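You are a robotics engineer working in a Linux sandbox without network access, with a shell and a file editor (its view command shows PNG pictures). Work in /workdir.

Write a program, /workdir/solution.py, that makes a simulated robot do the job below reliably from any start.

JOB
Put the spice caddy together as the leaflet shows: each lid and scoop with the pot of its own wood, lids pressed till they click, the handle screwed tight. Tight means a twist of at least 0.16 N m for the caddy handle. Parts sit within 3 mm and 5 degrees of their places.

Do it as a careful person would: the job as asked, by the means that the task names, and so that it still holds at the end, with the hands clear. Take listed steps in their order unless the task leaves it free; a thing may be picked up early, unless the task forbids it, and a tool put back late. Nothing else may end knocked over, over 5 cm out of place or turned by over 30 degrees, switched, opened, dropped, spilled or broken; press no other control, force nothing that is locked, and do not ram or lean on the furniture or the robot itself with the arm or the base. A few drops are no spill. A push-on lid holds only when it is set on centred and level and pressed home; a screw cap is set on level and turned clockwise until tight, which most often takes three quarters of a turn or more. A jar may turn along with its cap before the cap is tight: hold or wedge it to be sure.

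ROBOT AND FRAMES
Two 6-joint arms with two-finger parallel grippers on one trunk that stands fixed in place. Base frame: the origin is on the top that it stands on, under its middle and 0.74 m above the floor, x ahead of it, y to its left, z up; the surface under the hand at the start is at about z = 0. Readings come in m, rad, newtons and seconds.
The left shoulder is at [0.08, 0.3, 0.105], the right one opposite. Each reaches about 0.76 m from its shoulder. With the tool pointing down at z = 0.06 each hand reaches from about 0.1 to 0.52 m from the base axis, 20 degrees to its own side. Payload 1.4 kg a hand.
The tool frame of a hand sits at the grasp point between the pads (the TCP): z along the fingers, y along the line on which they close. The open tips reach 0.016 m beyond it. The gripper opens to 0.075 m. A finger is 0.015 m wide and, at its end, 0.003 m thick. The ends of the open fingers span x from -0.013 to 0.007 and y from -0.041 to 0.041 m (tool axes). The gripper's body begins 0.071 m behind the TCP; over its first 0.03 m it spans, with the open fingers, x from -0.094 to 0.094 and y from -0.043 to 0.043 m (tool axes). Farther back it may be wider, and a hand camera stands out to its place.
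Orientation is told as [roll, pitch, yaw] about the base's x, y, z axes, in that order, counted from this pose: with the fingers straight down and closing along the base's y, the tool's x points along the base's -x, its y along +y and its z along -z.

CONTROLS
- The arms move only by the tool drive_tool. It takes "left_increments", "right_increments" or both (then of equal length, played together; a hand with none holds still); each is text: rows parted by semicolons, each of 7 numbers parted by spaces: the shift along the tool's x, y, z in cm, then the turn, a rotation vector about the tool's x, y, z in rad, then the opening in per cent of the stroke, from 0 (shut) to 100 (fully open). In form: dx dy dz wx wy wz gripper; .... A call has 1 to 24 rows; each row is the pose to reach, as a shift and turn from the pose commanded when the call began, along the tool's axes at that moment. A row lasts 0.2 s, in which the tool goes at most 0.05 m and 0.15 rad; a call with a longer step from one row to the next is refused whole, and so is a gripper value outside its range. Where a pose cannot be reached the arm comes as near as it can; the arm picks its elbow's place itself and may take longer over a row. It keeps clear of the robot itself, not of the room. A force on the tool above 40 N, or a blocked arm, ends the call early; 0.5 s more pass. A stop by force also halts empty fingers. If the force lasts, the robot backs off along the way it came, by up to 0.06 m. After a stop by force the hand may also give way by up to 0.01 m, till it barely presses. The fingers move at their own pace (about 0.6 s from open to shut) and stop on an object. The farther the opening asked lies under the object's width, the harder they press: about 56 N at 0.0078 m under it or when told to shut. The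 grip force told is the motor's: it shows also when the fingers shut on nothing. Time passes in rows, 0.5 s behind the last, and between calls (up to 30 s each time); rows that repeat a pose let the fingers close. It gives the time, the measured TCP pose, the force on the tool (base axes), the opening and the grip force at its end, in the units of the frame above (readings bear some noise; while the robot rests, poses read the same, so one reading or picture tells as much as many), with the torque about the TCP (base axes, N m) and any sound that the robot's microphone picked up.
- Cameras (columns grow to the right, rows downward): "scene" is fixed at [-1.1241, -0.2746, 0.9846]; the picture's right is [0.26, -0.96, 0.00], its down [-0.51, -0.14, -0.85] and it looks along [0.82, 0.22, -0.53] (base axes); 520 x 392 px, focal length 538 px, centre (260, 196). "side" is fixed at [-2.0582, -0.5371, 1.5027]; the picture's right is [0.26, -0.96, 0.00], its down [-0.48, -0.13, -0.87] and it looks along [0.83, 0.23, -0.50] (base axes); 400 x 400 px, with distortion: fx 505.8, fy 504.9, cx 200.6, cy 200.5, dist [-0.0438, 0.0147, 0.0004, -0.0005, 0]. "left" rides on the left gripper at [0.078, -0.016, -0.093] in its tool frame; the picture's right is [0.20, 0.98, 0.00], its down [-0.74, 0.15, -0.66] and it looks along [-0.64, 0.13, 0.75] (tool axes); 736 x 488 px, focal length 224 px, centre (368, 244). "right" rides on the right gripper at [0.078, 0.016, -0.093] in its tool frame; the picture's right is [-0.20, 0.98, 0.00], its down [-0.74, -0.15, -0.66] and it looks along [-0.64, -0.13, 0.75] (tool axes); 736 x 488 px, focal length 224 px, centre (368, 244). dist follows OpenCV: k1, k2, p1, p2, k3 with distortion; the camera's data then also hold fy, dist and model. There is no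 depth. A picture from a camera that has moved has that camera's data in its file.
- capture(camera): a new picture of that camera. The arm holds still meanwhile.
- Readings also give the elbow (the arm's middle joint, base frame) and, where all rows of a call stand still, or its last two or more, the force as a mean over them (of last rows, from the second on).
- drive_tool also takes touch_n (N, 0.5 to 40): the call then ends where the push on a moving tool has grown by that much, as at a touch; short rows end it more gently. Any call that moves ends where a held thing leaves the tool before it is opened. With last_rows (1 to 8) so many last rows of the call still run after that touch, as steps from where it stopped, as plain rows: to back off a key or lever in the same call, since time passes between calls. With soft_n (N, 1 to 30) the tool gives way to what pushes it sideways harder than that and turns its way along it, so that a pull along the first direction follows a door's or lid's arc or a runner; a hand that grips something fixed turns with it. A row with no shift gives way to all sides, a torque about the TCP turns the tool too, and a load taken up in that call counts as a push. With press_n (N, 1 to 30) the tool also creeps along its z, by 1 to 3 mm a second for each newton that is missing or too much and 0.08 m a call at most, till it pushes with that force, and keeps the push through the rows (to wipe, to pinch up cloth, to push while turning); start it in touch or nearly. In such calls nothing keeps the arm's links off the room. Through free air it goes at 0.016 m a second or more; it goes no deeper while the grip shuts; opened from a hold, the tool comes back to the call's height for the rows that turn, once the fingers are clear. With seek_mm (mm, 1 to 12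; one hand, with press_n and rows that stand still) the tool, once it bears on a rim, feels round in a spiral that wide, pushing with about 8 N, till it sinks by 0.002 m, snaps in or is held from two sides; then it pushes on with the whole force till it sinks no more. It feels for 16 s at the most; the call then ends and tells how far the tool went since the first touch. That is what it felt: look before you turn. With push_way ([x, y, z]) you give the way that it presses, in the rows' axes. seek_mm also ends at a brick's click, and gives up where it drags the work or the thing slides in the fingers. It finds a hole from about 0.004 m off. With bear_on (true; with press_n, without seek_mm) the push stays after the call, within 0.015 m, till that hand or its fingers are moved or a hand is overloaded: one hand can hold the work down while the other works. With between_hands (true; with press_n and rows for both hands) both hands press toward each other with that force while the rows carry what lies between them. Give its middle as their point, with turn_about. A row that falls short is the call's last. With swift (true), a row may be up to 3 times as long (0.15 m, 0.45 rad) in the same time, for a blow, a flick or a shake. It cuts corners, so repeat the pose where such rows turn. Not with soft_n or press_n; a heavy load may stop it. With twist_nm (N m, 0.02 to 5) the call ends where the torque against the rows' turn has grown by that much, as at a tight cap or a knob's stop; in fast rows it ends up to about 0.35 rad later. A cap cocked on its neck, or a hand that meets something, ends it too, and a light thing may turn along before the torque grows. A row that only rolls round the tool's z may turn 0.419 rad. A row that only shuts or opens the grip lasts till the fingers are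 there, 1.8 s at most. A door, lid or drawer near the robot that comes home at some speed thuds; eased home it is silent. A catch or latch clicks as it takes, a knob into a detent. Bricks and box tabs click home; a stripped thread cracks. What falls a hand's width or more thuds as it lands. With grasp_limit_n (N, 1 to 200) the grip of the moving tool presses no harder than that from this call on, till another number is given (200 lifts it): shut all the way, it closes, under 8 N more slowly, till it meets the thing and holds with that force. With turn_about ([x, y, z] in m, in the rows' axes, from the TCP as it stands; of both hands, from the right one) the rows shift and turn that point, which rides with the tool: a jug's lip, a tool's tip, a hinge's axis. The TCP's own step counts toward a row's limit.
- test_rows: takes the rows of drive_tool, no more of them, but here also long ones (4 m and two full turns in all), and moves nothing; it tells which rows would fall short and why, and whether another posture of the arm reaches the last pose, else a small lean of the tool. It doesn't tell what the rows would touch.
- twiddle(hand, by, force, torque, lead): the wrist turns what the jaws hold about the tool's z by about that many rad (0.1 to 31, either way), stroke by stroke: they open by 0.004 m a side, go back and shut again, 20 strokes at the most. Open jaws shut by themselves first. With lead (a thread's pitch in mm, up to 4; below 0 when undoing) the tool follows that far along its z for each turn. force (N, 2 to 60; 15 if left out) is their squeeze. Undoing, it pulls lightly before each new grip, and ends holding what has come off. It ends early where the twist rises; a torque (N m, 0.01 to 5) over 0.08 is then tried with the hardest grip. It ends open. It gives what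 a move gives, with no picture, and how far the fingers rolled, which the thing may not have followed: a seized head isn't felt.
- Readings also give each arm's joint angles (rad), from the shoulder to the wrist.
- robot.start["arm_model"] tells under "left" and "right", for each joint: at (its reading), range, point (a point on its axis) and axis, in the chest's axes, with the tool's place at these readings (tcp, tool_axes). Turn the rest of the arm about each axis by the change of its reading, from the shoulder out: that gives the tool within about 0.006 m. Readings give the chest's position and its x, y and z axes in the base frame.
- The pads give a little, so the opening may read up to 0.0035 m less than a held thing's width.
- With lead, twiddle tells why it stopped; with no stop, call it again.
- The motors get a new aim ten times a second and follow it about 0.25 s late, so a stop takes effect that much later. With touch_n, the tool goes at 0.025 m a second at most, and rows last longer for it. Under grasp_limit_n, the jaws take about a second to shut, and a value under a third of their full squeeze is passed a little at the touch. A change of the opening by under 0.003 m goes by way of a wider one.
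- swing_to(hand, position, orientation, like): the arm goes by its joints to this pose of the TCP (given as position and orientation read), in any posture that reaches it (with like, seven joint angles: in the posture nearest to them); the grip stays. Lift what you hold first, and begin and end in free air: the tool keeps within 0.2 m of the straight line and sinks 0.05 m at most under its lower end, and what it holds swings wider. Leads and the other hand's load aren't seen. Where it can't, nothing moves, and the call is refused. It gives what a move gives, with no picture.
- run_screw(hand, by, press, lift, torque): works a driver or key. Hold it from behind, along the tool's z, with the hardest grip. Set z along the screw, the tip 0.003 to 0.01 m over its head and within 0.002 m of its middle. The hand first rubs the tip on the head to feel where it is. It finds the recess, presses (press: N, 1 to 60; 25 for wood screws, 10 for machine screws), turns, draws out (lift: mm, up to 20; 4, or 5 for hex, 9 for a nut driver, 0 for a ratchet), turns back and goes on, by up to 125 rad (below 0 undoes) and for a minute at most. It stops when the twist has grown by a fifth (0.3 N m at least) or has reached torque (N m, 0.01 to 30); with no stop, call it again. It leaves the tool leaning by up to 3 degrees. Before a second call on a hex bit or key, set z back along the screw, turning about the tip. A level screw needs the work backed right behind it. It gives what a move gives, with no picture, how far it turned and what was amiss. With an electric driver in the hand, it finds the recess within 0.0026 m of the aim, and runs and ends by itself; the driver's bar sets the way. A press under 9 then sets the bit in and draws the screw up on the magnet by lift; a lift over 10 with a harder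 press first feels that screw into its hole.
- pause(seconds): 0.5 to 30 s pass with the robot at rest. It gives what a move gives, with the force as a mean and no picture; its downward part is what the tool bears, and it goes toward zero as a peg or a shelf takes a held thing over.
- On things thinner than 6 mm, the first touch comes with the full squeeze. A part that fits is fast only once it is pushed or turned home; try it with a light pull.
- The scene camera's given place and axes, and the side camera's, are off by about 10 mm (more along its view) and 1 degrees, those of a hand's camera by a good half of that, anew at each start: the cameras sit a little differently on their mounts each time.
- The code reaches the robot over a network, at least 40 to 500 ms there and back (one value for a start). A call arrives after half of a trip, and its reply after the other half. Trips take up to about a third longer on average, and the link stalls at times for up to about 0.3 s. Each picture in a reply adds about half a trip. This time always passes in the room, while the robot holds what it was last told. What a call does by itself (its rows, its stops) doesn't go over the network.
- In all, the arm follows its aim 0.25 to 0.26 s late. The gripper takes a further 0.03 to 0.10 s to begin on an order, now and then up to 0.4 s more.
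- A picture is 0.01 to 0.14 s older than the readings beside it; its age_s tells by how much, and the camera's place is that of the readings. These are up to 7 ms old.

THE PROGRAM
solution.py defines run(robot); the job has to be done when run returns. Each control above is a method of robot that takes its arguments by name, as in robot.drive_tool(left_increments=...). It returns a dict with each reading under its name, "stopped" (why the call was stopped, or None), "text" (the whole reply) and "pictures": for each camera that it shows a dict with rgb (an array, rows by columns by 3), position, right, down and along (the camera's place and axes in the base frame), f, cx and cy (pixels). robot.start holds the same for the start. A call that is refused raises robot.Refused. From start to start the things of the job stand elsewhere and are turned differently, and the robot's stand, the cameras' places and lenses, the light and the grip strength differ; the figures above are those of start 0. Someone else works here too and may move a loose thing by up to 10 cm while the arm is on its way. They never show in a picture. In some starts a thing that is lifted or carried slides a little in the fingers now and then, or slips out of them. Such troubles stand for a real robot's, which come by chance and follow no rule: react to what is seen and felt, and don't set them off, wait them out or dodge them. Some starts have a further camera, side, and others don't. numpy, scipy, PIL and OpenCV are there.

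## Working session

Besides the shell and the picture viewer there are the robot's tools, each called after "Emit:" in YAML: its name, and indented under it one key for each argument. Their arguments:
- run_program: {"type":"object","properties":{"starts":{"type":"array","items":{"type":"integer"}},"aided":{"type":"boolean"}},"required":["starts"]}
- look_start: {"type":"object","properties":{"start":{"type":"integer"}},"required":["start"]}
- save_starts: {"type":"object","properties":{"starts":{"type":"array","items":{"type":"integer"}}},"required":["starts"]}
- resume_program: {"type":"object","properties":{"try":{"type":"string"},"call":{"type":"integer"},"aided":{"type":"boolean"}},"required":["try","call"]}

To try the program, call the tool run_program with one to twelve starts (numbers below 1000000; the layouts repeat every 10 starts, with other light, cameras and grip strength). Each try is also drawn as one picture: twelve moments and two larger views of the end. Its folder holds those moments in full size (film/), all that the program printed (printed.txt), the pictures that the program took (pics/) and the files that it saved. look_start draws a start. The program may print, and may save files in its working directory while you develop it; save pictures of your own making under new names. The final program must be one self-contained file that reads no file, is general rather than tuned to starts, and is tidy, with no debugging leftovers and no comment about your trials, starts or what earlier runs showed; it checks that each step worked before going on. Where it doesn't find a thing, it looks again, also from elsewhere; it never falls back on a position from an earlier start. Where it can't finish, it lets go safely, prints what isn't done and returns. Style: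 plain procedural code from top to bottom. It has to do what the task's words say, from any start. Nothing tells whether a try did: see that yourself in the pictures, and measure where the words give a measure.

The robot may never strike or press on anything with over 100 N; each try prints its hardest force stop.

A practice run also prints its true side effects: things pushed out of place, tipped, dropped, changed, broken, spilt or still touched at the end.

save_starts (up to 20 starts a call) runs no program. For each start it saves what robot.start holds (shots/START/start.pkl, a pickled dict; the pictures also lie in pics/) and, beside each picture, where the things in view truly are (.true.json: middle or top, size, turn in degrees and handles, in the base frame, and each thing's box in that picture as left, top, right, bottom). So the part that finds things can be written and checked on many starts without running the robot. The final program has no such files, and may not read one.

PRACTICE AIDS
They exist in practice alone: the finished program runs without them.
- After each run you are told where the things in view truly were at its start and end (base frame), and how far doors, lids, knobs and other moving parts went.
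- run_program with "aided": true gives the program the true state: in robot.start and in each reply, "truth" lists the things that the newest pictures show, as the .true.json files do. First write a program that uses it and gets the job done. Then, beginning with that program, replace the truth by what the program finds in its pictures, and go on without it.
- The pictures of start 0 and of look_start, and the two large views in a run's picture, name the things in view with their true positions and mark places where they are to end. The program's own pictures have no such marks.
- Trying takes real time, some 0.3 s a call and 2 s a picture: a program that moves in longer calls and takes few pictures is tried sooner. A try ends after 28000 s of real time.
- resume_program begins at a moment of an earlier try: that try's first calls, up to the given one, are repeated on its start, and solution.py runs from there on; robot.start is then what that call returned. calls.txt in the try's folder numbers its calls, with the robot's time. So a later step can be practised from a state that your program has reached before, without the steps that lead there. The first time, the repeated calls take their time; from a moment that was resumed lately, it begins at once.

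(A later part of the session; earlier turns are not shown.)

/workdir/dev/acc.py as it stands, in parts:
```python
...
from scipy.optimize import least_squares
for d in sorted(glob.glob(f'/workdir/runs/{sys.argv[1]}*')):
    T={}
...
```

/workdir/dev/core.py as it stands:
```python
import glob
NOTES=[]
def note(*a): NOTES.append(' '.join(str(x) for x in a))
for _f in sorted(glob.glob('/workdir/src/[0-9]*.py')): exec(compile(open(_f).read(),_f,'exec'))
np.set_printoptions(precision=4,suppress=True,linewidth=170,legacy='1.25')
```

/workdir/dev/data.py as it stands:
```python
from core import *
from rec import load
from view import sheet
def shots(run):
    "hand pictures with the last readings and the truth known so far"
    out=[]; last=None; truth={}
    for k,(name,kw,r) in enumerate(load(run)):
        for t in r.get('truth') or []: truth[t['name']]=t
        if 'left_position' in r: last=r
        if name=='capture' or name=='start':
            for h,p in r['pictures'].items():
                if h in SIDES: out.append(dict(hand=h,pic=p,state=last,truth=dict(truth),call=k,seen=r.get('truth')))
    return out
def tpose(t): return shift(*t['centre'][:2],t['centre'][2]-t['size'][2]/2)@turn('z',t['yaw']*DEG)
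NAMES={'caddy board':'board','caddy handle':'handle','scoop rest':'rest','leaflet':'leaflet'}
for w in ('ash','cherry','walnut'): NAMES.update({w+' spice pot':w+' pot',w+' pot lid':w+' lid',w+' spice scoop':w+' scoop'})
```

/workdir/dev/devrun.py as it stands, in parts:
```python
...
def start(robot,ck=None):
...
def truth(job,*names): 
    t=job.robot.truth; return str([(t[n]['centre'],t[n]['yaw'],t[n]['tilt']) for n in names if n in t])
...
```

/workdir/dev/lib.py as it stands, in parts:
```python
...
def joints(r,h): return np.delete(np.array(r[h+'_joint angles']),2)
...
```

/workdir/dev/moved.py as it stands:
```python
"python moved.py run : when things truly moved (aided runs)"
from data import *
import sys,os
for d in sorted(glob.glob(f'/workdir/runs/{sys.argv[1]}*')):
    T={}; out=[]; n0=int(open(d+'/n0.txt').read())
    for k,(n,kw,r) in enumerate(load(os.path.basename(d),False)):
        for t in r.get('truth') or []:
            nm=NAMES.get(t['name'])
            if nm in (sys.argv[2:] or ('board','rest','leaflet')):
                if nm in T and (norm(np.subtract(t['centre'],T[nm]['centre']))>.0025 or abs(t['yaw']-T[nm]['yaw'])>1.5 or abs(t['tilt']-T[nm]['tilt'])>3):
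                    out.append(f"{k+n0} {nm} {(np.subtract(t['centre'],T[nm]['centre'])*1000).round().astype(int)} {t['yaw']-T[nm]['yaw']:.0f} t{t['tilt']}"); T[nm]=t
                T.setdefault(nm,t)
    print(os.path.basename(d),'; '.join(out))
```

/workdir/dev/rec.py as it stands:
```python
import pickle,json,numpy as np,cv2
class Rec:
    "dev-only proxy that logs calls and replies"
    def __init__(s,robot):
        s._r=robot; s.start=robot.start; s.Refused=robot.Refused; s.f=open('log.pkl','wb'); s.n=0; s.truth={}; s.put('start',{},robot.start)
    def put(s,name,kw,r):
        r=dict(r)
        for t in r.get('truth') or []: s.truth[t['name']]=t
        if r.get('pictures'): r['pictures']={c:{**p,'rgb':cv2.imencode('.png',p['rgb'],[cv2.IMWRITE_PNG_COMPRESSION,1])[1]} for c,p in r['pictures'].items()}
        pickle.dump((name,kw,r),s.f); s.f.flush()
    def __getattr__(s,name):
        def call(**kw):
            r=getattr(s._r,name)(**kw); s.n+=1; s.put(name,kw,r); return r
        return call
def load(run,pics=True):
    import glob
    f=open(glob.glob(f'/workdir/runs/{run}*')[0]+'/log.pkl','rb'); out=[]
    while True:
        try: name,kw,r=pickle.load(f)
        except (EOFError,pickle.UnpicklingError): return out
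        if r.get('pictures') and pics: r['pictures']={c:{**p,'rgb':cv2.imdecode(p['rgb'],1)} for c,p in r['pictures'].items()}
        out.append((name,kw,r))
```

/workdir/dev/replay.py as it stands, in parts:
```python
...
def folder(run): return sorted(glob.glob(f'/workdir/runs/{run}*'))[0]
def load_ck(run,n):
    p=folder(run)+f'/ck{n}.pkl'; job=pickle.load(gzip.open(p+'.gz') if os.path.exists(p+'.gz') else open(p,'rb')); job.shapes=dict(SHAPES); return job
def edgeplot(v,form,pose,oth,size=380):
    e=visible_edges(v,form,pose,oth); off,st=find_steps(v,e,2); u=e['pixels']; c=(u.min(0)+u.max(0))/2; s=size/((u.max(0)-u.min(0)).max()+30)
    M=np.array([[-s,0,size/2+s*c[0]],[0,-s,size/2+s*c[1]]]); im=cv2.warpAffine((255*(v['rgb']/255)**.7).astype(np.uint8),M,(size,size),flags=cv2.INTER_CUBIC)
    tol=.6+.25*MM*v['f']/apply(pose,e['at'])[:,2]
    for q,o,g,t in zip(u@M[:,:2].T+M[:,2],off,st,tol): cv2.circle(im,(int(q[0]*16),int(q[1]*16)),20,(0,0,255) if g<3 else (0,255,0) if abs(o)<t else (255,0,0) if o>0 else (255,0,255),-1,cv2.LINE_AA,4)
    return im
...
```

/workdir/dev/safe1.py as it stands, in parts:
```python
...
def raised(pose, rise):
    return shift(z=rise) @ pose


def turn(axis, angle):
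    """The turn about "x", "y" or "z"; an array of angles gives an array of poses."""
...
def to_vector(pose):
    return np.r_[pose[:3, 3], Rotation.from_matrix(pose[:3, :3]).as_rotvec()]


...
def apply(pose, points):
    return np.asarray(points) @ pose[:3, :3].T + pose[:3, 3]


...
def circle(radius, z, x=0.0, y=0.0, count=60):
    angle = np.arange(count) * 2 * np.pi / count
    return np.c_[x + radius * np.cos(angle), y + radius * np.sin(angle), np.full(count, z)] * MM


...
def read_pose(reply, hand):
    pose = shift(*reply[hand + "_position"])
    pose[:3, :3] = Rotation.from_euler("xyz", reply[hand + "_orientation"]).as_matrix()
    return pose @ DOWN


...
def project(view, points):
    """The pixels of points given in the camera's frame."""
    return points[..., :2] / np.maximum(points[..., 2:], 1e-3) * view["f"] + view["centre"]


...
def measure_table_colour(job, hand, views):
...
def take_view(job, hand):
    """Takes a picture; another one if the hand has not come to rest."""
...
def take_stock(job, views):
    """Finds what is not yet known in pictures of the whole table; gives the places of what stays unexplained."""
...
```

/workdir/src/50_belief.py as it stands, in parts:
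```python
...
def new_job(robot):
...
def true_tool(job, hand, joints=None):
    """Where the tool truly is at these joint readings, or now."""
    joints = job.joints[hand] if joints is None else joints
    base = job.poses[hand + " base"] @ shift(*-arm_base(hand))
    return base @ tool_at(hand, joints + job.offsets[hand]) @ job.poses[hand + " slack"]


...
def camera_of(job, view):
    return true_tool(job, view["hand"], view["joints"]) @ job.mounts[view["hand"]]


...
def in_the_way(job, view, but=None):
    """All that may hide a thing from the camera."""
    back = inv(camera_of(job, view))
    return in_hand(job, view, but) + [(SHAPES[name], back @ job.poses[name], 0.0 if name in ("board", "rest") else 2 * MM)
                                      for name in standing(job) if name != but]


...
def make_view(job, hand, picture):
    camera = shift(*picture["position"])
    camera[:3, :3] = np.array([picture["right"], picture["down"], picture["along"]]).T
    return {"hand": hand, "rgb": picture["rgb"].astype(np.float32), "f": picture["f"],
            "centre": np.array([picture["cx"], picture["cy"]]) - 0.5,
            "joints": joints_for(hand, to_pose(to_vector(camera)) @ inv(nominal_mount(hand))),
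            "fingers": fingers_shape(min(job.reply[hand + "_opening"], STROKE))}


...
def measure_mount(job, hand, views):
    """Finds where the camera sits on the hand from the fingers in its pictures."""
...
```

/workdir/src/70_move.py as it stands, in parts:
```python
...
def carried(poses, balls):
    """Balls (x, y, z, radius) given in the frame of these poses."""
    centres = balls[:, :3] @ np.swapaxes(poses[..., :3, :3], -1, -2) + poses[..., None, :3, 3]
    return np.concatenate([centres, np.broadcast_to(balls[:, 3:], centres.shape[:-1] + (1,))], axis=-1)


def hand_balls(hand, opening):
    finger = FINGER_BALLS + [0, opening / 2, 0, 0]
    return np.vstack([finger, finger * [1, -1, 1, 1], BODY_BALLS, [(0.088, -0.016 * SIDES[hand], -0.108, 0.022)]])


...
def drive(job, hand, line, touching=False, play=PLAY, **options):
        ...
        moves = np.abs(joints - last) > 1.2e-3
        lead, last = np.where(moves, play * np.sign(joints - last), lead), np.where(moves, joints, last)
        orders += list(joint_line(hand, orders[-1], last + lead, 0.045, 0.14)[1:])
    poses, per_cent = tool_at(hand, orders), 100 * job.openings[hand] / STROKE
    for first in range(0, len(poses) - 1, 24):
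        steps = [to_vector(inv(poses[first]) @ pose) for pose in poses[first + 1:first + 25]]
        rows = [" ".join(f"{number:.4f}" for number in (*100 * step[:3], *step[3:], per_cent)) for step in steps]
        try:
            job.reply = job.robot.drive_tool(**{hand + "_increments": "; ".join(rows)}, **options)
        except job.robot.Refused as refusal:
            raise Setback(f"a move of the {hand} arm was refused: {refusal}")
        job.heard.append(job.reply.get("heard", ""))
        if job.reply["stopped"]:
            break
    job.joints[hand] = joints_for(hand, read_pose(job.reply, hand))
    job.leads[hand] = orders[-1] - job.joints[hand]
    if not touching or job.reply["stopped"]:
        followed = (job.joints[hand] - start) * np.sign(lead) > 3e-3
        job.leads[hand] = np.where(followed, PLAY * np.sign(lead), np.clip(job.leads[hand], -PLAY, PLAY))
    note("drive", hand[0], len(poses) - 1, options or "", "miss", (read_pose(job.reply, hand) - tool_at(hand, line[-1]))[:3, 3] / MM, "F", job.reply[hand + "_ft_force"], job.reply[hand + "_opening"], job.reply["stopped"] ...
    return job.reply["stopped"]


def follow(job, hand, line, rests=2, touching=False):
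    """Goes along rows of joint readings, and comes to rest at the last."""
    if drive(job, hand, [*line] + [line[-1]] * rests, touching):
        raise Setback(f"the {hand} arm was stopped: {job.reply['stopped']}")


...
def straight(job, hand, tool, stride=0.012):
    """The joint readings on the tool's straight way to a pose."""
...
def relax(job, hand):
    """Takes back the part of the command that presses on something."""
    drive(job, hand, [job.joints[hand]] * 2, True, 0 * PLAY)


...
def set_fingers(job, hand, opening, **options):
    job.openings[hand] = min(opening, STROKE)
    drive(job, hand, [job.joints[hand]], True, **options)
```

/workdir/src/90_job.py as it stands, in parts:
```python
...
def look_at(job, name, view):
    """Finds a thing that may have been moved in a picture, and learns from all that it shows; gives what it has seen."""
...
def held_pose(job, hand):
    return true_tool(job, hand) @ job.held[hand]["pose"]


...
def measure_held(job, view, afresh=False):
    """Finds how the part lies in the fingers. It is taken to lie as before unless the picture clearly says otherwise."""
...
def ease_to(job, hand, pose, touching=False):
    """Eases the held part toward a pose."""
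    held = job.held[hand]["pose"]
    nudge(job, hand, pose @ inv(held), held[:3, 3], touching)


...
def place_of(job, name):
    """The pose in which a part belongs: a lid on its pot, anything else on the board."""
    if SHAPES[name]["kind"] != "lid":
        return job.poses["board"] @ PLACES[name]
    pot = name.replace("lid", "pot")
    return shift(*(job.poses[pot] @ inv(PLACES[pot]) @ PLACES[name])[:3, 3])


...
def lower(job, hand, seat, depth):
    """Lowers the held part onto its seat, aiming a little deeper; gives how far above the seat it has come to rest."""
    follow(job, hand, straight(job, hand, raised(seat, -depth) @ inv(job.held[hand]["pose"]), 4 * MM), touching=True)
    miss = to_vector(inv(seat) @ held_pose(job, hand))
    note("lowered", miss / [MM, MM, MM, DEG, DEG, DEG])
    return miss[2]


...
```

```bash
cd /workdir/runs/024_start74; grep -v "  see\|turned\|travel" notes.txt | awk '$1>=436 && $1<=490 || $1>=521&&$1<=544' | uniq | cut -c1-125 | grep -v "drive . [5-9] \|placed.*zz"; grep "placed cherry scoop" ../024_start72/notes.txt | uniq
```

```text
436 lift [0.87, 0.38, -1.54]
438    held tight 0.73 88 [-0.4  0.2 -0.1 -0.   0.2 -0.4]
438    held wide 0.94 115 [-0.7 -0.2  0.4 -3.4  0.8 -1.2]
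439 drive l 16  miss [-0.1 -1.7  1.3] F [-1.9, 0.9, -0.7] 0.0276  
440    held tight 0.85 104 [ 0.2  0.  -0.2  0.  -0.3 -0.1]
442 line up [-0.2  0.9 24.  -1.1  0.4  1.3]
443    held tight 0.83 102 [ 0.  -0.  -0.2  0.  -0.3 -0. ]
445 line up [ 0.3 -0.5 14.7 -0.3 -0.   0.2]
446 lowered [ 1.   0.7 -1.1  0.1  0.2 -0.3]
447 drive l 2  miss [-0.1 -0.2  0.3] F [0.0, -0.2, -0.2] 0.0276  
448 drive l 1  miss [ 2.6 -0.2  0.3] F [1.1, -0.6, 0.5] 0.0359  
449 lift [-0.57, 0.71, -1.47]
451 placed cherry scoop [ 1.2  1.7 -1.1 -1.  -1.   5.2]
452 drive l 16  miss [0.9 0.8 1.7] F [-1.5, 0.0, -1.3] 0.0748  
453 placed cherry scoop [ 1.1  2.2 -1.1 -1.8 -1.7  4.2]
455 placed cherry scoop [ 0.9  2.7 -0.7 -0.9 -1.2  3.3]
456 drive l 14  miss [-0.5  1.5 -2.7] F [-1.1, -1.5, -2.0] 0.0748  
457 placed cherry scoop [ 1.3  2.2 -1.5 -1.4 -0.5  4.9]
457 SETBACK the cherry scoop does not sit in its place
457 STEP cherry scoop
457 plan cherry scoop left 14 direct 3.0 3.0 1.2 0.9
458 drive l 11  miss [ 0.8 -4.2  3.9] F [0.1, -0.1, 1.2] 0.0499  
464 at grasp [ 0.2  0.7  0.7 -0.  -0.   0.1]
465 drive l 1  miss [-0.1  0.1 -0.1] F [0.3, 0.5, 1.3] 0.028  
465 gripped cherry scoop 0.028 0.03 60.3
466 lift [0.1, -0.01, -1.47]
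468    held tight 0.72 87 [ 0.4 -0.2  0.  -0.  -0.5  0.3]
468    held wide 0.9 109 [-0.4 -0.1  1.8  2.7  1.5  1.4]
469 drive l 3  miss [-0.4 -0.9  1.4] F [1.6, -1.0, 0.8] 0.028  
470    held tight 0.86 103 [-0.   0.   0.1  0.   0.1 -0. ]
472 line up [ 1.4  0.6 24.6  0.4 -0.  -0.4]
473    held tight 0.86 103 [ 0. -0.  0.  0.  0. -0.]
475 drive l 4  miss [-0.   0.5  0.5] F [0.8, 0.3, 0.0] 0.028  
475 line up [-0.4 -0.1 15.4 -0.   0.5 -0.2]
476 lowered [-0.7  0.7 -0.1  0.1  0.4  0. ]
477 drive l 2  miss [-0.5  0.2  0.4] F [0.7, -1.5, 0.3] 0.028  
478 drive l 1  miss [-1.9  0.2  0.3] F [1.2, -0.8, 1.1] 0.0361  
479 lift [-0.3, -0.01, -1.57]
481 placed cherry scoop [ 0.1 -2.9 -1.1  0.  -1.1 -6.3]
483 drive l 25  miss [ 0.4 -1.3  1.2] F [-1.4, 0.1, -0.9] 0.0751  
484 placed cherry scoop [-0.7 -2.6 -1.3 -1.2 -0.  -6.6]
485 drive l 19  miss [0.6 1.1 2.3] F [1.2, -0.5, 1.3] 0.0751  
486 placed cherry scoop [-0.7 -2.6 -1.3 -1.2 -0.  -6.6]
487 drive l 11  miss [-1.2 -0.4 -0.4] F [-1.1, 0.8, -2.4] 0.0751  
488 placed cherry scoop [-0.7 -2.6 -1.3 -1.2 -0.  -6.6]
488 SETBACK the cherry scoop does not sit in its place
488 STEP cherry scoop
488 plan cherry scoop left 14 direct 1.8 1.8 0.4 0.9
489 drive l 18  miss [ 0.2 -0.4 -0.9] F [-2.7, 1.0, -1.2] 0.0501  
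521 at grasp [-0.  -0.6  1.4 -0.3 -0.2  0.2]
522 drive r 1  miss [-0.6  0.2 -1.2] F [-0.3, -0.1, 2.6] 0.0278  
522 gripped walnut scoop 0.0278 0.03 59.5
523 lift [-0.79, 0.37, -1.95]
525    held tight 0.89 78 [-0.4 -0.   0.5 -0.   0.   0.1]
525    held wide 0.85 74 [-1.1 -0.   0.4  0.1  0.2  0.7]
526 drive r 15  miss [-0.5  0.9  2.6] F [-3.6, -5.1, -2.4] 0.0278  
527    held tight 0.87 77 [-0.1 -0.   0.1 -0.   0.   0. ]
528 drive r 4  miss [0.7 1.  4.7] F [0.6, 0.5, 0.6] 0.0278  
529 line up [ 1.9  1.6 23.7  0.2 -2.  -0.7]
530    held tight 0.81 71 [-0.1 -0.   0.  -0.  -0.   0.1]
532 line up [-0.9  0.5 12.4 -0.4 -2.5  0.1]
533 lowered [-1.6  2.1 -0.1  0.5  0.1  0.3]
534 drive r 2  miss [0.  0.1 0.1] F [1.2, 1.9, 1.2] 0.0278  
535 drive r 1  miss [4.  0.6 1.3] F [1.0, 1.7, 1.6] 0.0359  
536 lift [-2.91, -5.48, -1.79]
538 placed walnut scoop [-0.8  2.4  0.3 -1.  -0.2  5.6]
540 placed walnut scoop [-0.9  2.6  0.2 -1.2  0.1  6.3]
541 drive r 11  miss [-0.1 -0.6  0.1] F [2.4, 3.9, 0.4] 0.0745  
542 placed walnut scoop [-1.2  3.1 -0.5 -0.9 -0.2  6.4]
543 drive r 11  miss [-2.4 -0.1  3.7] F [-0.9, 0.0, -0.7] 0.0745  
544 placed walnut scoop [-1.2  3.1 -0.5 -0.9 -0.2  6.4]
544 SETBACK the walnut scoop does not sit in its place
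544 STEP walnut scoop
544 plan walnut scoop left 15 direct 0.7 0.7 0.1 0.1
426 placed cherry scoop [ 0.4 -3.  -0.4  1.   0.2 -3.9]
428 placed cherry scoop [ 0.1 -3.1 -0.2  0.8 -0.  -4.2]
431 placed cherry scoop [ 0.3 -2.9 -0.5  1.4  0.5 -4.5]
433 placed cherry scoop [ 0.1 -2.7 -1.   0.2 -0.  -3.9]
491 placed cherry scoop [ 0.1 -3.3 -0.1 -0.5 -0.4 -4.6]
494 placed cherry scoop [ 0.4 -3.5  0.1 -0.4 -0.1 -4.9]
496 placed cherry scoop [-0.1 -3.1 -1.3  0.5  0.2 -4.5]
498 placed cherry scoop [-0.1 -3.1 -0.7  0.2  0.  -4.5]
522 placed cherry scoop [ 0.8 -0.3 -0.5  0.6 -0.   0.1]
528 placed cherry scoop [ 0.6 -0.2 -0.8 -0.4  0.   0.8]
```

```bash
cd /workdir/dev; export OMP_NUM_THREADS=1; cat > rel.py <<'E'
"python rel.py run : sideways motion of the tool at each release into a place"
from data import *
import sys,os,re
for d in sorted(glob.glob(f'/workdir/runs/{sys.argv[1]}*')):
    L=load(os.path.basename(d),False); N=open(d+'/notes.txt').read().splitlines(); n0=int(open(d+'/n0.txt').read())
    for i,l in enumerate(N):
        w=l.split()
        if w[1]=='plan': cur=w[2:6]
        if w[1]=='lowered' and 'scoop' in cur:
            n=int(w[0])-n0; h=[k for k in L[n][1] if 'incr' in k][0].split('_')[0]; P=[read_pose(L[n+k][2],h) for k in range(5) if L[n+k][0]=='drive_tool']
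            pl=[x for x in N[i:i+40] if 'placed' in x and ' '.join(cur[:2]) in x][:1]
            if pl and int(pl[0].split()[0])<n+n0+7: print(d[-2:],n+n0,h[0],cur[3].rjust(2),'w%.0f'%(L[n][2][h+'_opening']*1e3),'dy',' '.join('%4.1f'%((inv(P[0])@p)[1,3]*1e3) for p in P[1:]),'dz %4.1f'%((P[2]-P[0])[2,3]*1e3),'F',np.array(L[n][2][h+'_ft_force']),' '.join(pl[0][pl[0].index('[')+1:-1].split()[1::4]))
E
python rel.py 024
```

```text
70 450 l 27 w28 dy -0.3 -0.3 -0.4  2.0 dz  0.2 F [ 0.3 -0.3  2.2] 0.1 0.3
70 501 l 15 w28 dy  0.0  1.0  3.2  7.1 dz  0.9 F [-0.5  0.1  0.6] -0.4 0.6
70 546 l 15 w28 dy  0.3  0.3  1.6  0.1 dz  0.5 F [ 2.7 -0.9  1.4] 0.5 0.
71 381 l 38 w17 dy  0.0 -0.4 -1.6 -0.7 dz  0.4 F [ 0.7 -0.8  5.9] 0.5 0.6
71 441 l 14 w28 dy -0.4  1.0 -0.2  4.4 dz  0.6 F [-0.7  0.   4.4] -0.2 1.1
71 499 l 16 w28 dy  0.3  0.1  0.4  1.5 dz  0.3 F [ 1.2 -0.3  1.7] 0.9 0.5
72 388 l 27 w28 dy  0.2  0.2  0.3  1.5 dz  0.2 F [ 0.3 -0.2  4.2] -1.1 0.1
72 421 r  2 w16 dy  0.0  0.2  6.9  9.5 dz  0.9 F [1.  0.1 0.8] -3. -3.9
72 481 l  4 w15 dy  0.1 -0.6 -6.1 -10.5 dz  0.4 F [-0.2  0.3  6.6] 0.6 -0.1
72 517 l 48 w17 dy -0.2  1.1  2.0  3.4 dz  0.6 F [ 0.6 -0.7  4.6] -0.3 0.1
73 390 l 38 w17 dy  0.0 -0.7 -2.1 -1.8 dz  0.5 F [ 0.9 -0.4  4.7] 0.5 -1.1
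73 422 l 16 w28 dy -0.1  0.9  4.4 12.5 dz  1.4 F [-0.8 -0.7  4. ] -0. 0.
74 421 l 26 w28 dy  0.0 -0.2 -1.8  1.6 dz  0.7 F [-1.1 -0.5  2.9] 0.8 0.5
74 446 l 14 w28 dy -0.1  2.5  3.1  6.4 dz  0.6 F [-0.2 -0.3  2.1] 1.7 5.2
74 476 l 14 w28 dy -0.5 -2.4 -4.6 -2.8 dz  0.7 F [ 2.1 -2.1  4.4] -2.9 -6.3
74 507 l 14 w28 dy  0.1 -0.1  0.1  0.9 dz  0.7 F [ 0.  -0.4  3.4] 0.3 0.4
74 533 r 28 w28 dy -0.0 -4.1 -6.3 -9.9 dz  1.4 F [2.1 4.8 2.2] 2.4 5.6
74 564 l 15 w28 dy -0.1 -0.1  0.8  0.5 dz  0.4 F [-0.6 -0.3  2.4] 0.7 -0.1
75 380 l 27 w28 dy -0.0 -0.0 -0.6 -2.7 dz  0.4 F [-0.6 -1.3  0.6] -0.7 0.1
75 406 l 14 w28 dy  0.0 -0.5  0.6  1.5 dz  0.1 F [-0.1  1.   1.9] -0.6 0.3
76 383 r 27 w28 dy -1.1 -1.2 -6.4 -13.3 dz  0.9 F [0.2 1.1 0.5] 0.7 0.5
76 407 r  3 w15 dy -0.3 -1.8 -7.0 -14.7 dz  1.3 F [0.9 1.6 2.4] 0.4 1.5
76 476 l 15 w28 dy  0.1 -0.0 -0.1 -0.3 dz  0.4 F [ 0.3 -0.6  0.3] 0.1 0.7
77 432 l 26 w28 dy  0.1  0.1  1.1  2.0 dz  0.1 F [ 0.1 -1.2  1.4] -0.6 -0.3
77 456 l  3 w15 dy  0.4  0.4  3.0  1.4 dz  0.5 F [-0.5  1.2  7.5] 0.5 1.8
77 485 r 28 w28 dy  0.0  0.3  1.7  2.1 dz  0.5 F [0.9 0.9 1.5] -0.5 -0.8
78 394 l 27 w28 dy  0.1 -0.1 -5.3 -9.2 dz  0.2 F [0.2 0.1 2.1] 1.4 1.2
78 446 l  3 w15 dy  0.3 -0.3 -0.6 -3.9 dz  0.6 F [ 1.  -0.9  4.6] -0.6 0.3
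78 471 r  6 w15 dy -0.2 -0.2 -0.7  0.2 dz  0.9 F [2.6 4.4 1.4] -1. -0.7
79 399 l 27 w28 dy -0.3 -0.1  1.0  1.4 dz  0.4 F [-0.4 -0.6  3.7] 0.4 0.7
79 444 l 14 w28 dy -0.1 -0.2 -0.7 -0.4 dz  0.3 F [-0.8  1.   3.4] -1.1 0.7
79 468 l 15 w28 dy  0.1  0.2  1.3 -2.0 dz  0.2 F [-0.6  0.8  4.9] 0.5 0.3
```

```bash
cd /workdir/dev; cat > ../solution.py <<'E'
import sys; sys.path.insert(0,'/workdir/dev')
from devrun import *
def run(robot):
    job=start(robot,('024_start74',530)); hand='right'; name='walnut scoop'
    def snap(t):
        job.robot.capture(camera=hand); job.robot.capture(camera='scene'); T=job.robot.truth['walnut spice scoop']; print(t,T['centre'],T['yaw'],T['tilt'],true_tool(job,hand)[:3,3],job.reply[hand+'_opening'],job.reply[hand+'_ft_force'])
    view=take_view(job,hand); look_at(job,'board',view); measure_held(job,view)
    seat=place_of(job,name)@turn('x',to_vector(inv(place_of(job,name))@held_pose(job,hand))[3]); print(to_vector(inv(place_of(job,name))@seat)/DEG)
    for rise in (7,3): ease_to(job,hand,raised(seat,(12+rise)*MM))
    snap('above'); lower(job,hand,seat,3*MM); snap('lowered'); relax(job,hand)
    tips=carried(true_tool(job,hand),hand_balls(hand,.028)); print('lowest',(tips[:,2]-tips[:,3]).min(),job.poses['board'][2,3])
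    for w in (.031,.036): set_fingers(job,hand,w); snap('open')
    follow(job,hand,straight(job,hand,raised(true_tool(job,hand),.024),8*MM)); snap('lifted')
E
```

```text
(no output)
```

Emit:
resume_program:
  try: "024_start74"
  call: 530
  aided: true

```text
start 74: the program ran to its end; ended at 878 s after 18 calls; force stops 0; side effects: none; picture: runs/025_start74/film.png
truly, at the start (base frame, m): caddy board middle [0.378, 0.251, 0.017], turned -88.0 degrees; ash spice pot middle [0.379, 0.466, 0.025], turned 27.0 degrees; ash spice scoop middle [0.455, -0.253, 0.007], turned 118.0 degrees; cherry spice pot middle [0.529, 0.523, 0.025], turned -146.0 degrees; cherry spice scoop middle [0.213, 0.116, 0.007], turned 179.0 degrees; walnut spice pot middle [0.216, 0.24, 0.025], turned -170.0 degrees; walnut spice scoop middle [0.359, -0.176, 0.007], turned -99.0 degrees; ash pot lid middle [0.44, -0.147, 0.016], turned 146.0 degrees; cherry pot lid middle [0.424, 0.003, 0.016], turned -40.0 degrees; walnut pot lid middle [0.075, -0.082, 0.016], turned -30.0 degrees; caddy handle middle [0.254, 0.432, 0.056], turned 166.0 degrees; oiled scoop middle [0.341, -0.543, 0.024], turned 0.0 degrees; scoop rest middle [0.266, -0.08, 0.007], turned -90.0 degrees; oiled spoon middle [0.158, -0.531, 0.02], turned 0.0 degrees; oiled scoop middle [0.341, -0.634, 0.024], turned 0.0 degrees; oiled scoop rest middle [0.336, -0.635, 0.007], turned -90.0 degrees
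truly, at the end (base frame, m): caddy board middle [0.379, 0.252, 0.017], turned -89.0 degrees; ash spice pot middle [0.424, 0.333, 0.036], turned 12.0 degrees; ash spice scoop middle [0.321, 0.33, 0.024], turned -88.0 degrees; cherry spice pot middle [0.426, 0.253, 0.036], turned -116.0 degrees; cherry spice scoop middle [0.323, 0.252, 0.024], turned -88.0 degrees; walnut spice pot middle [0.427, 0.173, 0.036], turned 161.0 degrees; walnut spice scoop middle [0.328, 0.172, 0.024], turned -80.0 degrees; ash pot lid middle [0.424, 0.333, 0.071], turned -152.0 degrees; cherry pot lid middle [0.425, 0.253, 0.072], turned -40.0 degrees; walnut pot lid middle [0.427, 0.173, 0.071], turned -45.0 degrees; caddy handle middle [0.371, 0.252, 0.076], turned 123.0 degrees; scoop rest middle [0.266, -0.08, 0.007], turned -90.0 degrees; leaflet middle [0.602, 0.185, 0.133], turned -89.0 degrees
[ 0.     0.     0.     7.226 -0.     0.   ]
above [0.322, 0.169, 0.039] -89.0 7 [0.3224 0.1452 0.0534] 0.0277 [-2.7, -4.6, -1.6]
lowered [0.323, 0.17, 0.025] -87.0 7 [0.3256 0.1458 0.0383] 0.0277 [2.7, 3.2, 2.9]
lowest 0.020251846757289357 -0.00013915660612419007
open [0.328, 0.172, 0.024] -80.0 0 [0.3303 0.147  0.0393] 0.0307 [-0.9, -1.1, -0.6]
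open [0.328, 0.172, 0.024] -80.0 0 [0.3298 0.1466 0.0395] 0.0358 [-1.9, -3.7, -1.2]
lifted [0.328, 0.172, 0.024] -80.0 0 [0.3297 0.1469 0.0636] 0.0358 [-2.0, -5.0, -1.3]
```

```bash
cd /workdir/runs; python - <<'E'
import glob,re,numpy as np
V=lambda l:np.array(l[l.index('[')+1:l.index(']')].split(),float)
ok=[]
for f in sorted(glob.glob('024*/notes.txt')):
    N=open(f).read().splitlines(); cur=''
    for i,l in enumerate(N):
        w=l.split()
        if w[1]=='plan': cur=' '.join(w[2:6]); direct='direct' in l
        if w[1]=='line': lu=V(l)
        if w[1]=='held': ht=w[3]
        if w[1]=='lowered' and direct and 'scoop' not in cur and 'handle' not in cur:
            bad='SETBACK' in N[i+1]; v=V(l)
            s=f"{f[9:11]} {w[0]} {cur:22s} sup {ht} lineup {lu[:5]} low {v[:5]} {N[i-1][N[i-1].index('F'):][:22]}"
            if bad: print('BAD',s); nb=1
            elif 'nb' in dir() and nb: print('   ',s); nb=0
            else: ok.append(np.r_[np.hypot(*lu[:2]),np.hypot(*v[:2]),v[2]])
print(len(ok),np.percentile(ok,[50,90,100],axis=0))
E
```

```text
BAD 70 251 cherry pot left 7      sup 0.75 lineup [-0.6 -0.2 10.8 -0.4 -0. ] low [ 3.2  0.8  7.5  0.2 -1. ] F [-2.6, 1.4, 8.5] 0.0
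    70 262 cherry pot left 7      sup 0.76 lineup [ 0.4 -0.4 11.3  0.1  0.4] low [-1.   0.3 -0.2  0.1  0. ] F [0.3, -1.3, 3.6] 0.0
BAD 70 319 ash lid right 7        sup 0.85 lineup [-0.8 -0.2 11.3  0.2 -0.9] low [ 0.6  0.9  7.5  0.4 -1.2] F [0.5, -1.0, 1.4] 0.0
BAD 70 334 ash lid right 7        sup 0.81 lineup [-0.5 -0.1 10.6  0.2 -0.5] low [ 0.5  1.2  7.9  0.4 -0.8] F [-0.4, 0.2, 1.7] 0.0
    70 345 ash lid right 7        sup 0.83 lineup [ 0.7 -0.7  8.5 -0.1 -0.2] low [ 0.4  0.8  2.7  0.  -0.2] F [1.1, 4.0, 4.0] 0.01
BAD 74 320 cherry lid left 5      sup 0.96 lineup [-0.3  0.6  9.7 -0.3 -0.1] low [ 0.2 -2.2  5.1 -0.6 -0.1] F [0.5, 0.2, 2.0] 0.01
    74 335 cherry lid left 5      sup 0.87 lineup [-0.1  0.2 11.8 -0.6 -1.2] low [ 0.1 -0.8  1.  -0.2  0. ] F [-1.3, 0.3, 0.9] 0.0
BAD 75 197 ash pot left 4         sup 0.91 lineup [-0.5 -1.  12.  -0.2  0.6] low [ 0.9 -1.4  7.4 -0.7 -0.8] F [1.9, -0.8, 6.8] 0.0
    75 208 ash pot left 4         sup 0.94 lineup [-0.1  0.1 11.6 -0.3  0.1] low [ 0.1  0.1 -0.1  0.2 -0. ] F [1.1, -1.4, 1.8] 0.0
BAD 77 274 ash lid left 8         sup 0.87 lineup [ 0.1  0.4  8.7 -0.1  0.4] low [ 4.6 -1.   5.3 -0.1 -1.1] F [0.5, -0.5, 2.8] 0.0
    77 285 ash lid left 8         sup 0.86 lineup [-0.2 -0.5  9.5 -0.  -0. ] low [ 1.  -0.3  1.3 -0.2 -0.3] F [-0.7, 0.1, 1.2] 0.0
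BAD 77 361 walnut lid left 5      sup 0.93 lineup [-1.1  0.1  8.7  0.3  0.2] low [-0.9 -0.2  5.1 -0.1  0.3] F [1.7, -1.8, 6.7] 0.0
BAD 77 372 walnut lid left 5      sup 0.93 lineup [ 0.1 -0.1 10.3  0.  -0. ] low [-0.4  0.3  5.2 -0.  -0.2] F [2.9, -2.0, 6.5] 0.0
    77 383 walnut lid left 5      sup 0.93 lineup [-0.7 -0.4  7.9 -0.2  0.7] low [-0.1 -0.3  1.  -0.1  0.3] F [2.5, -1.5, 1.6] 0.0
55 [[0.50990195 0.70710678 0.6       ]
 [0.99694685 1.47271284 2.        ]
 [1.16619038 2.46981781 3.8       ]]
```

```bash
cd /workdir/dev; export OMP_NUM_THREADS=1; python moved.py 024 2>&1 | cut -c1-260 | head -30; cd ../runs/024_start76; grep "found\|blob\|weeded\|SETBACK\|STEP walnut sc\|see walnut scoop" notes.txt | awk '$1<30 || $1>400 && $1<460' | cut -c1-90 | tr '\n' ';' | sed 's/  */ /g' | cut -c1-5000
```

```text
024_start70 
024_start71 
024_start72 98 board [3 2 0] -2 t0; 156 board [3 1 0] -1 t0
024_start73 
024_start74 478 board [2 2 0] -1 t0
024_start75 
024_start76 127 board [2 2 0] -1 t0
024_start77 
024_start78 116 board [ 1 -3  0] 0 t0
024_start79 173 board [-2 -2  0] 0 t0
24 blob [ 31.7 -29.7] 0.22 handle 0.66;24 blob [ 34.3 -29.9] 0.22 ash scoop 0.17;24 blob [27.7 39.2] 0.23 walnut scoop 0.3;24 found cherry lid 0.99 0.25;24 found ash pot 0.97 0.27;24 found cherry scoop 0.9 0.28;24 blob [ 20.9 -20.9] 0.29 walnut scoop 0.55;24 found handle 1.0 0.29;24 found walnut lid 1.0 0.29;24 blob [ 19.9 -17.6] 0.29 walnut scoop 0.63;24 found walnut pot 0.84 0.3;24 blob [ 20.5 -19.6] 0.31 walnut scoop 0.6;24 blob [ 9.9 -5.5] 0.32 ash scoop 0.71;24 found cherry pot 0.99 0.32;24 blob [ 30.7 -30.6] 0.33 ash lid 0.65;24 blob [ 24.7 -19.9] 0.33 walnut scoop 0.55;24 blob [18.4 3.9] 0.34 walnut scoop 0.77;24 blob [12. -6.] 0.34 ash scoop 0.69;24 found walnut scoop 0.83 0.35;24 blob [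 8.6 -4.7] 0.35 ash scoop 0.14;24 blob [ 9.3 -3.1] 0.35 ash scoop 0.52;24 found ash lid 0.88 0.36;24 blob [19.2 -8.4] 0.36 None 0.0;24 blob [18.9 -2. ] 0.37 None 0.0;24 blob [13.9 -4.5] 0.37 None 0.0;24 blob [20.7 -0.7] 0.39 None 0.0;24 blob [50.5 -2.8] 0.39 None 0.0;24 blob [18.8 -2.1] 0.39 ash scoop 0.64;24 blob [22.5 -2.2] 0.4 ash scoop 0.42;24 blob [18.8 -2.7] 0.41 ash scoop 0.46;24 blob [15.6 75.3] 0.46 ash scoop 0.39;24 blob [65.2 2.8] 0.51 ash scoop 0.37;24 blob [44.4 74.6] 0.52 ash scoop 0.17;24 blob [22.2 75.3] 0.55 None 0.0;24 blob [34.2 74.6] 0.57 ash scoop 0.2;24 blob [64.2 42.8] 0.65 ash scoop 0.21;24 blob [ 15.5 -39.3] 0.66 None 0.0;24 blob [ 25.5 -39.5] 0.68 None 0.0;24 blob [ 14.4 -41.1] 0.7 None 0.0;24 blob [ -1.1 -41.2] 0.72 ash scoop 0.32;24 blob [ 44.6 -39.4] 0.78 None 0.0;24 blob [ 47.7 -39.5] 0.79 ash scoop 0.23;24 blob [ 52.2 -39.4] 0.81 ash scoop 0.22;24 blob [ 56.5 -39.4] 0.83 ash scoop 0.26;24 blob [ 61.3 -39.3] 0.86 ash scoop 0.16;24 blob [ 21. -20.7] 0.29 ash scoop 0.24;24 blob [ 20. -17.4] 0.3 ash scoop 0.17;24 blob [ 20.5 -19.6] 0.31 None 0.0;24 found ash scoop 0.71 0.32;24 see walnut scoop 0.65 42 2.6 [-0.2 8.5 -0.5 0. -0.1 -0.4];24 see walnut scoop 0.76 94 3.7 [ 4.8 6.5 -1.9 0.2 -0.5 -0.1];24 see walnut scoop 0.24 16 0.4 [-0.1 -0.2 -0.1 0. -0. -0. ];24 see walnut scoop 0.17 4 0.1 [ 0. 0.1 0. 0. -0. -0. ];24 see walnut scoop 0.11 9 0.1 [ 0. 0. 0. -0. -0. 0.];24 weeded walnut scoop;412 STEP walnut scoop;434 blob [ 20.2 -17.8] 0.29 walnut scoop 0.67;434 blob [ 19.7 -12. ] 0.31 walnut scoop 0.6;434 blob [-12.5 -25. ] 0.31 None 0.0;434 blob [ 20.7 -19.4] 0.32 walnut scoop 0.53;434 blob [18.9 4. ] 0.33 walnut scoop 0.76;434 blob [19.5 -7.8] 0.33 walnut scoop 0.75;434 found walnut scoop 0.8 0.34;434 see walnut scoop 0.45 26 2.0 [-2.5 9.5 3.2 0.8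 -4.1 8.8];434 see walnut scoop 0.45 21 2.1 [-2.4 6.4 -0.8 2.9 -1.3 -0.4];434 see walnut scoop 0.58 23 1.8 [ 1.2 8.2 -0.3 2.8 -0.1 -0.3];434 weeded walnut scoop;434 SETBACK the walnut scoop is not to be found;434 STEP walnut scoop;434 STEP walnut scoop;456 blob [ 20.3 -18.3] 0.3 walnut scoop 0.76;456 blob [-12. 12.9] 0.31 None 0.0;456 blob [-11.9 -16.4] 0.34 None 0.0;456 blob [19.8 4.2] 0.34 walnut scoop 0.74;456 blob [18.5 3.5] 0.35 walnut scoop 0.74;456 blob [19.3 -2.6] 0.36 walnut scoop 0.66;456 blob [19.4 -7.2] 0.37 walnut scoop 0.54;456 blob [21.1 -0.7] 0.38 None 0.0;456 found walnut scoop 0.95 0.38;456 see walnut scoop 0.96 56 0.5 [-1.2 -0.2 0.3 0. 0. -0.1];456 see walnut scoop 0.76 53 0.3 [ 0.1 -0. -0. 0. -0. 0.1];456 see walnut scoop 0.76 73 0.5 [ 0.1 0.1 -0.1 -0. -0. 0. ];456 see walnut scoop 0.91 74 0.9 [-0. -0.3 -0.3 0. 0. -0.1];456 see walnut scoop 0.96 94 0.2 [-0.1 0. 0.1 -0. -0. -0. ];459 see walnut scoop 0.96 126 0.5 [-0.1 0.5 -0.2 -0. -0.2 0.2];
```

```bash
cd /workdir/dev; export OMP_NUM_THREADS=1; cat > sv.py <<'E'
"python sv.py run : errors of the first survey"
from replay import *
for d in sorted(glob.glob(f'/workdir/runs/{sys.argv[1]}*')):
    run=os.path.basename(d); n=int([l for l in open(d+'/notes.txt') if 'STEP' in l][0].split()[0]); job=load_ck(run,n); T={}
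    for _,kw,r in load(run,False)[:n+1]:
        for t in r.get('truth') or []:
            if t['name'] in NAMES: T[NAMES[t['name']]]=t
    o=[]
    for k in THINGS:
        if k not in job.poses: o.append(k+' MISSING'); continue
        if k not in T or k=='leaflet': continue
        e=apply(inv(job.poses[k]),T[k]['centre'])[:2]*1e3
        if norm(e)>12: o.append(f'{k} {e.round()}')
    print(run,o)
E
python sv.py 024; python sv.py 022; grep "see rest" ../runs/024_start76/notes.txt | head -30 | cut -c1-80; cat surv2.py
```

```text
024_start70 ['cherry scoop MISSING']
024_start71 []
024_start72 ['rest [12. -7.]', 'ash lid [17. 12.]', 'cherry lid [ 8. 11.]', 'walnut lid [11. 12.]', 'ash scoop [17. -0.]', 'cherry scoop [-14.  -4.]', 'walnut scoop [-9. 18.]']
024_start73 []
024_start74 []
024_start75 []
024_start76 ['walnut scoop MISSING']
024_start77 ['walnut lid MISSING']
024_start78 ['ash lid [-645. -207.]', 'ash scoop MISSING']
024_start79 []
022_start50 ['cherry scoop MISSING']
022_start53 ['handle [-12.  -4.]']
022_start55 ['ash scoop MISSING']
022_start56 ['walnut scoop MISSING']
022_start57 []
022_start58 []
022_start59 ['cherry lid [-121. -315.]', 'cherry scoop [14.  1.]']
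24    see rest 0.87 122 1.1 [-1.6 -0.6 -0.9  0.1  0.  -0.3]
24    see rest 0.99 78 0.4 [-0.  -0.3 -0.   0.1 -0.   0. ]
24    see rest 0.73 61 0.5 [-0.3  0.   0.2  0.  -0.   0. ]
24    see rest 1.0 88 1.2 [ 0.8  0.6 -0.1  0.1 -0.1 -0.1]
24    see rest 1.0 178 1.9 [-0.1 -2.3  1.3  0.2  0.   0. ]
24    see rest 1.0 179 2.0 [ 1.5  0.4 -0.6  0.2 -0.1 -0.1]
38    see rest 0.88 142 0.7 [ 0.7  0.3 -0.4  0.1 -0.1 -0.1]
41    see rest 0.85 130 2.7 [ 0.1 -2.7  0.1 -0.   0.1  0.3]
179    see rest 0.94 149 0.9 [ 0.2  0.9  0.3  0.1  0.  -0.1]
265    see rest 1.0 30 2.0 [ 1.3 -0.3 -0.5  0.1 -0.1 -0.1]
275    see rest 0.98 43 0.4 [-0.1 -0.2  0.2  0.   0.   0. ]
302    see rest 0.6 26 1.6 [-0.3  1.2 -0.6 -0.4  0.   0.2]
305    see rest 0.79 34 1.2 [ 0.2  0.7  0.4 -0.1 -0.1  0. ]
362    see rest 0.59 51 1.7 [ 0.3  0.4 -0.2 -0.1 -0.   0.1]
365    see rest 0.64 44 1.5 [ 0.3  0.3  0.  -0.   0.   0. ]
390    see rest 1.0 101 1.2 [ 0.1  0.1 -0.5  0.3 -0.2 -0.1]
393    see rest 1.0 70 0.9 [ 0.3 -0.1 -0.3  0.1 -0.1 -0.1]
401    see rest 0.83 24 1.5 [-1.9  1.1  0.1 -0.1  0.  -0.1]
404    see rest 0.81 17 0.6 [-0.3  0.3 -0.4 -0.1 -0.  -0.1]
412    see rest 0.97 32 0.8 [-0.5 -0.3 -0.1 -0.1  0.   0.1]
434    see rest 0.65 46 0.7 [-0.   0.4  0.6  0.1  0.   0. ]
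434    see rest 0.89 74 1.0 [-0.  -0.7  0.2  0.1  0.   0.1]
434    see rest 1.0 85 1.0 [ 0.6 -0.5 -0.3  0.1 -0.   0. ]
434    see rest 0.99 165 1.5 [ 0.5 -0.6 -0.2  0.3 -0.   0.1]
434    see rest 1.0 178 1.0 [ 0.6 -0.2 -0.6  0.1 -0.1 -0. ]
434    see rest 0.68 42 0.7 [-0.2 -0.   0.3  0.1  0.   0.1]
434    see rest 0.86 67 0.4 [-0.  -0.3 -0.1  0.  -0.   0. ]
434    see rest 1.0 85 0.8 [ 0.4 -0.6 -0.3  0.1 -0.   0. ]
434    see rest 1.0 155 1.2 [ 0.4 -0.5 -0.1  0.2  0.   0.1]
434    see rest 1.0 162 0.9 [ 0.5 -0.1 -0.6  0.1 -0.1 -0. ]
from surv import *
def full(s,verbose=False):
    job,views,truth,res=base(s); find_table(job,views); ok=[find_leaflet(job,views),find_rest(job,views)]
    for least in (.8,.6): find_parts(job,views,list(PLACES),least)
    tab={n:'' for n in standing(job)}
    for v in views:
        attend(job,v)
        for n in standing(job):
            r=sight(job,v,n); tab[n]+='.' if r is None else '+' if r else '-'
    return job,views,truth,tab
if __name__=='__main__':
  for s in map(int,sys.argv[1:]):
    t0=time.time(); NOTES.clear(); job,views,truth,tab=full(s)
    print(s,*[(job.offsets[h]/DEG).round(1) for h in SIDES],round(time.time()-t0,1),'missing',[n for n in THINGS if n not in job.poses])
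    if len(sys.argv)<4:
        print('; '.join(x for x in NOTES if 'see' not in x))
        for n in standing(job):
            if n in truth: print('   %-13s'%n,tab[n],*err(job,truth,n),round(tilt_of(job.poses[n])/DEG),truth[n]['tilt'])
    else: print('    ',' '.join('%.0f'%norm(err(job,truth,n)[0]) for n in standing(job) if n in truth),'|',' '.join(x.split()[-2] for x in NOTES if 'found' in x),'|',' '.join('%d/%d'%(v.count('+'),v.count('-')) for v in tab.values()))
```

```bash
cd /workdir; head -c 300 solution.py; ls runs | tail -3; cd dev; export OMP_NUM_THREADS=1; grep "found\|weeded\|see ash lid\|see ash scoop" ../runs/024_start78/notes.txt | awk '$1<30' | cut -c1-70 | sed 's/  */ /g' | tr '\n' ';'; echo; grep "found\|weeded\|see cherry lid" ../runs/022_start59/notes.txt | awk '$1<30' | cut -c1-70 | sed 's/  */ /g'| tr '\n' ';'; cat data.py | head -40
```

```text
import sys; sys.path.insert(0,'/workdir/dev')
from devrun import *
def run(robot):
    job=start(robot,('024_start74',530)); hand='right'; name='walnut scoop'
    def snap(t):
        job.robot.capture(camera=hand); job.robot.capture(camera='scene'); T=job.robot.truth['walnut spice scoop']; print(t,024_start78
024_start79
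025_start74
24 found cherry scoop 0.85 0.22;24 found cherry pot 0.98 0.25;24 found walnut lid 1.0 0.29;24 found walnut scoop 0.85 0.29;24 found walnut pot 0.86 0.33;24 found cherry lid 1.0 0.37;24 found ash lid 0.9 0.41;24 found handle 1.0 0.53;24 found ash pot 0.62 0.67;
24 found ash pot 0.98 0.21;24 found cherry scoop 0.87 0.21;24 found walnut lid 0.81 0.25;24 found walnut scoop 0.92 0.27;24 found ash lid 0.88 0.32;24 found walnut pot 0.85 0.37;24 found cherry lid 0.97 0.4;24 found handle 0.94 0.48;24 found cherry pot 0.82 0.49;24 found ash scoop 0.78 0.23;27 see cherry lid 1.0 14 0.5 [ 2.1 0.2 -0. 0. -0. -0. ];from core import *
from rec import load
from view import sheet
def shots(run):
    "hand pictures with the last readings and the truth known so far"
    out=[]; last=None; truth={}
    for k,(name,kw,r) in enumerate(load(run)):
        for t in r.get('truth') or []: truth[t['name']]=t
        if 'left_position' in r: last=r
        if name=='capture' or name=='start':
            for h,p in r['pictures'].items():
                if h in SIDES: out.append(dict(hand=h,pic=p,state=last,truth=dict(truth),call=k,seen=r.get('truth')))
    return out
def tpose(t): return shift(*t['centre'][:2],t['centre'][2]-t['size'][2]/2)@turn('z',t['yaw']*DEG)
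NAMES={'caddy board':'board','caddy handle':'handle','scoop rest':'rest','leaflet':'leaflet'}
for w in ('ash','cherry','walnut'): NAMES.update({w+' spice pot':w+' pot',w+' pot lid':w+' lid',w+' spice scoop':w+' scoop'})
```

```bash
cd /workdir/dev; export OMP_NUM_THREADS=1; cat > sb.py <<'E'
"survey bench: python sb.py run_start ... ; redoes take_stock offline from the first pictures"
from replay import *
import time,core
def setup(run):
    N=open(folder(run)+'/notes.txt').read().splitlines(); n=int([l for l in N if 'STEP' in l][0].split()[0]); L=load(run,False)[:n+1]; T={}; views=[]
    dec=lambda p:{**p,'rgb':cv2.imdecode(p['rgb'],1)}
    job=new_job(type('R',(),{'start':L[0][2]}))
    for i,(name,kw,r) in enumerate(L):
        for t in r.get('truth') or []:
            if t['name'] in NAMES: T[NAMES[t['name']]]=t
        if 'left_opening' in r: job.reply=r
        for h,p in (r.get('pictures') or {}).items():
            if h in SIDES and name in('start','capture'): views.append(dict(make_view(job,h,dec(p)),call=i))
    for h in SIDES:
        own=[v for v in views if v['hand']==h]; measure_mount(job,h,own); measure_table_colour(job,h,own); job.joints[h]=own[-1]['joints']
    return job,views,T
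def errs(job,T):
    o=[]
    for k in THINGS:
        if k not in job.poses: o.append(k+' MISSING'); continue
        if k not in T or k=='leaflet': continue
        e=apply(inv(job.poses[k]),T[k]['centre'])[:2]*1e3
        if norm(e)>20: o.append(f'{k} {e.round()}')
    return o
def crop(job,v,name,pose=None,size=250):
    P=inv(camera_of(job,v))@job.poses[name] if pose is None else pose
    return edgeplot(v,SHAPES[name],P,in_the_way(job,v,name),size)
RUNS=[os.path.basename(d) for d in sorted(glob.glob('/workdir/runs/02[24]_*'))]
if __name__=='__main__':
    for run in [r for r in RUNS if len(sys.argv)<2 or r[-2:] in sys.argv[1:]]:
        t0=time.time(); job,views,T=setup(run); NOTES.clear(); take_stock(job,views)
        print(run[-2:],errs(job,T),[x for x in NOTES if 'weeded' in x],round(time.time()-t0),flush=True)
E
cat > t7.py <<'E'
from sb import *
ims=[]
for run,name in(('024_start78','ash lid'),('022_start59','cherry lid'),('024_start76','walnut scoop')):
    job,views,T=setup(run); real=core.learn; got=[]
    def spy(job,v,n,seen):
        real(job,v,n,seen)
        if n==name and not got: got.append(1); ims.append(crop(job,v,n,seen['pose'],300)); c=project(v,seen['pose'][:3,3]); im=np.ascontiguousarray(v['rgb'].astype(np.uint8)); cv2.circle(im,(int(c[0]),int(c[1])),30,(255,0,0),2); ims.append(cv2.resize(im,(452,300))); print(job.poses[n][:3,3],T[n]['centre'])
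    core.learn=spy; take_stock(job,views); core.learn=real
cv2.imwrite('../pics/m0.png',np.vstack([np.hstack(ims[i:i+2]) for i in range(0,len(ims),2)])[:,:,::-1])
E
python t7.py
```

```text
[ 0.6813  0.3493 -0.    ] [0.039, 0.144, 0.016]
[0.534  0.3946 0.    ] [0.414, 0.082, 0.016]
[0.1833 0.024  0.014 ] [0.195, 0.023, 0.007]
```

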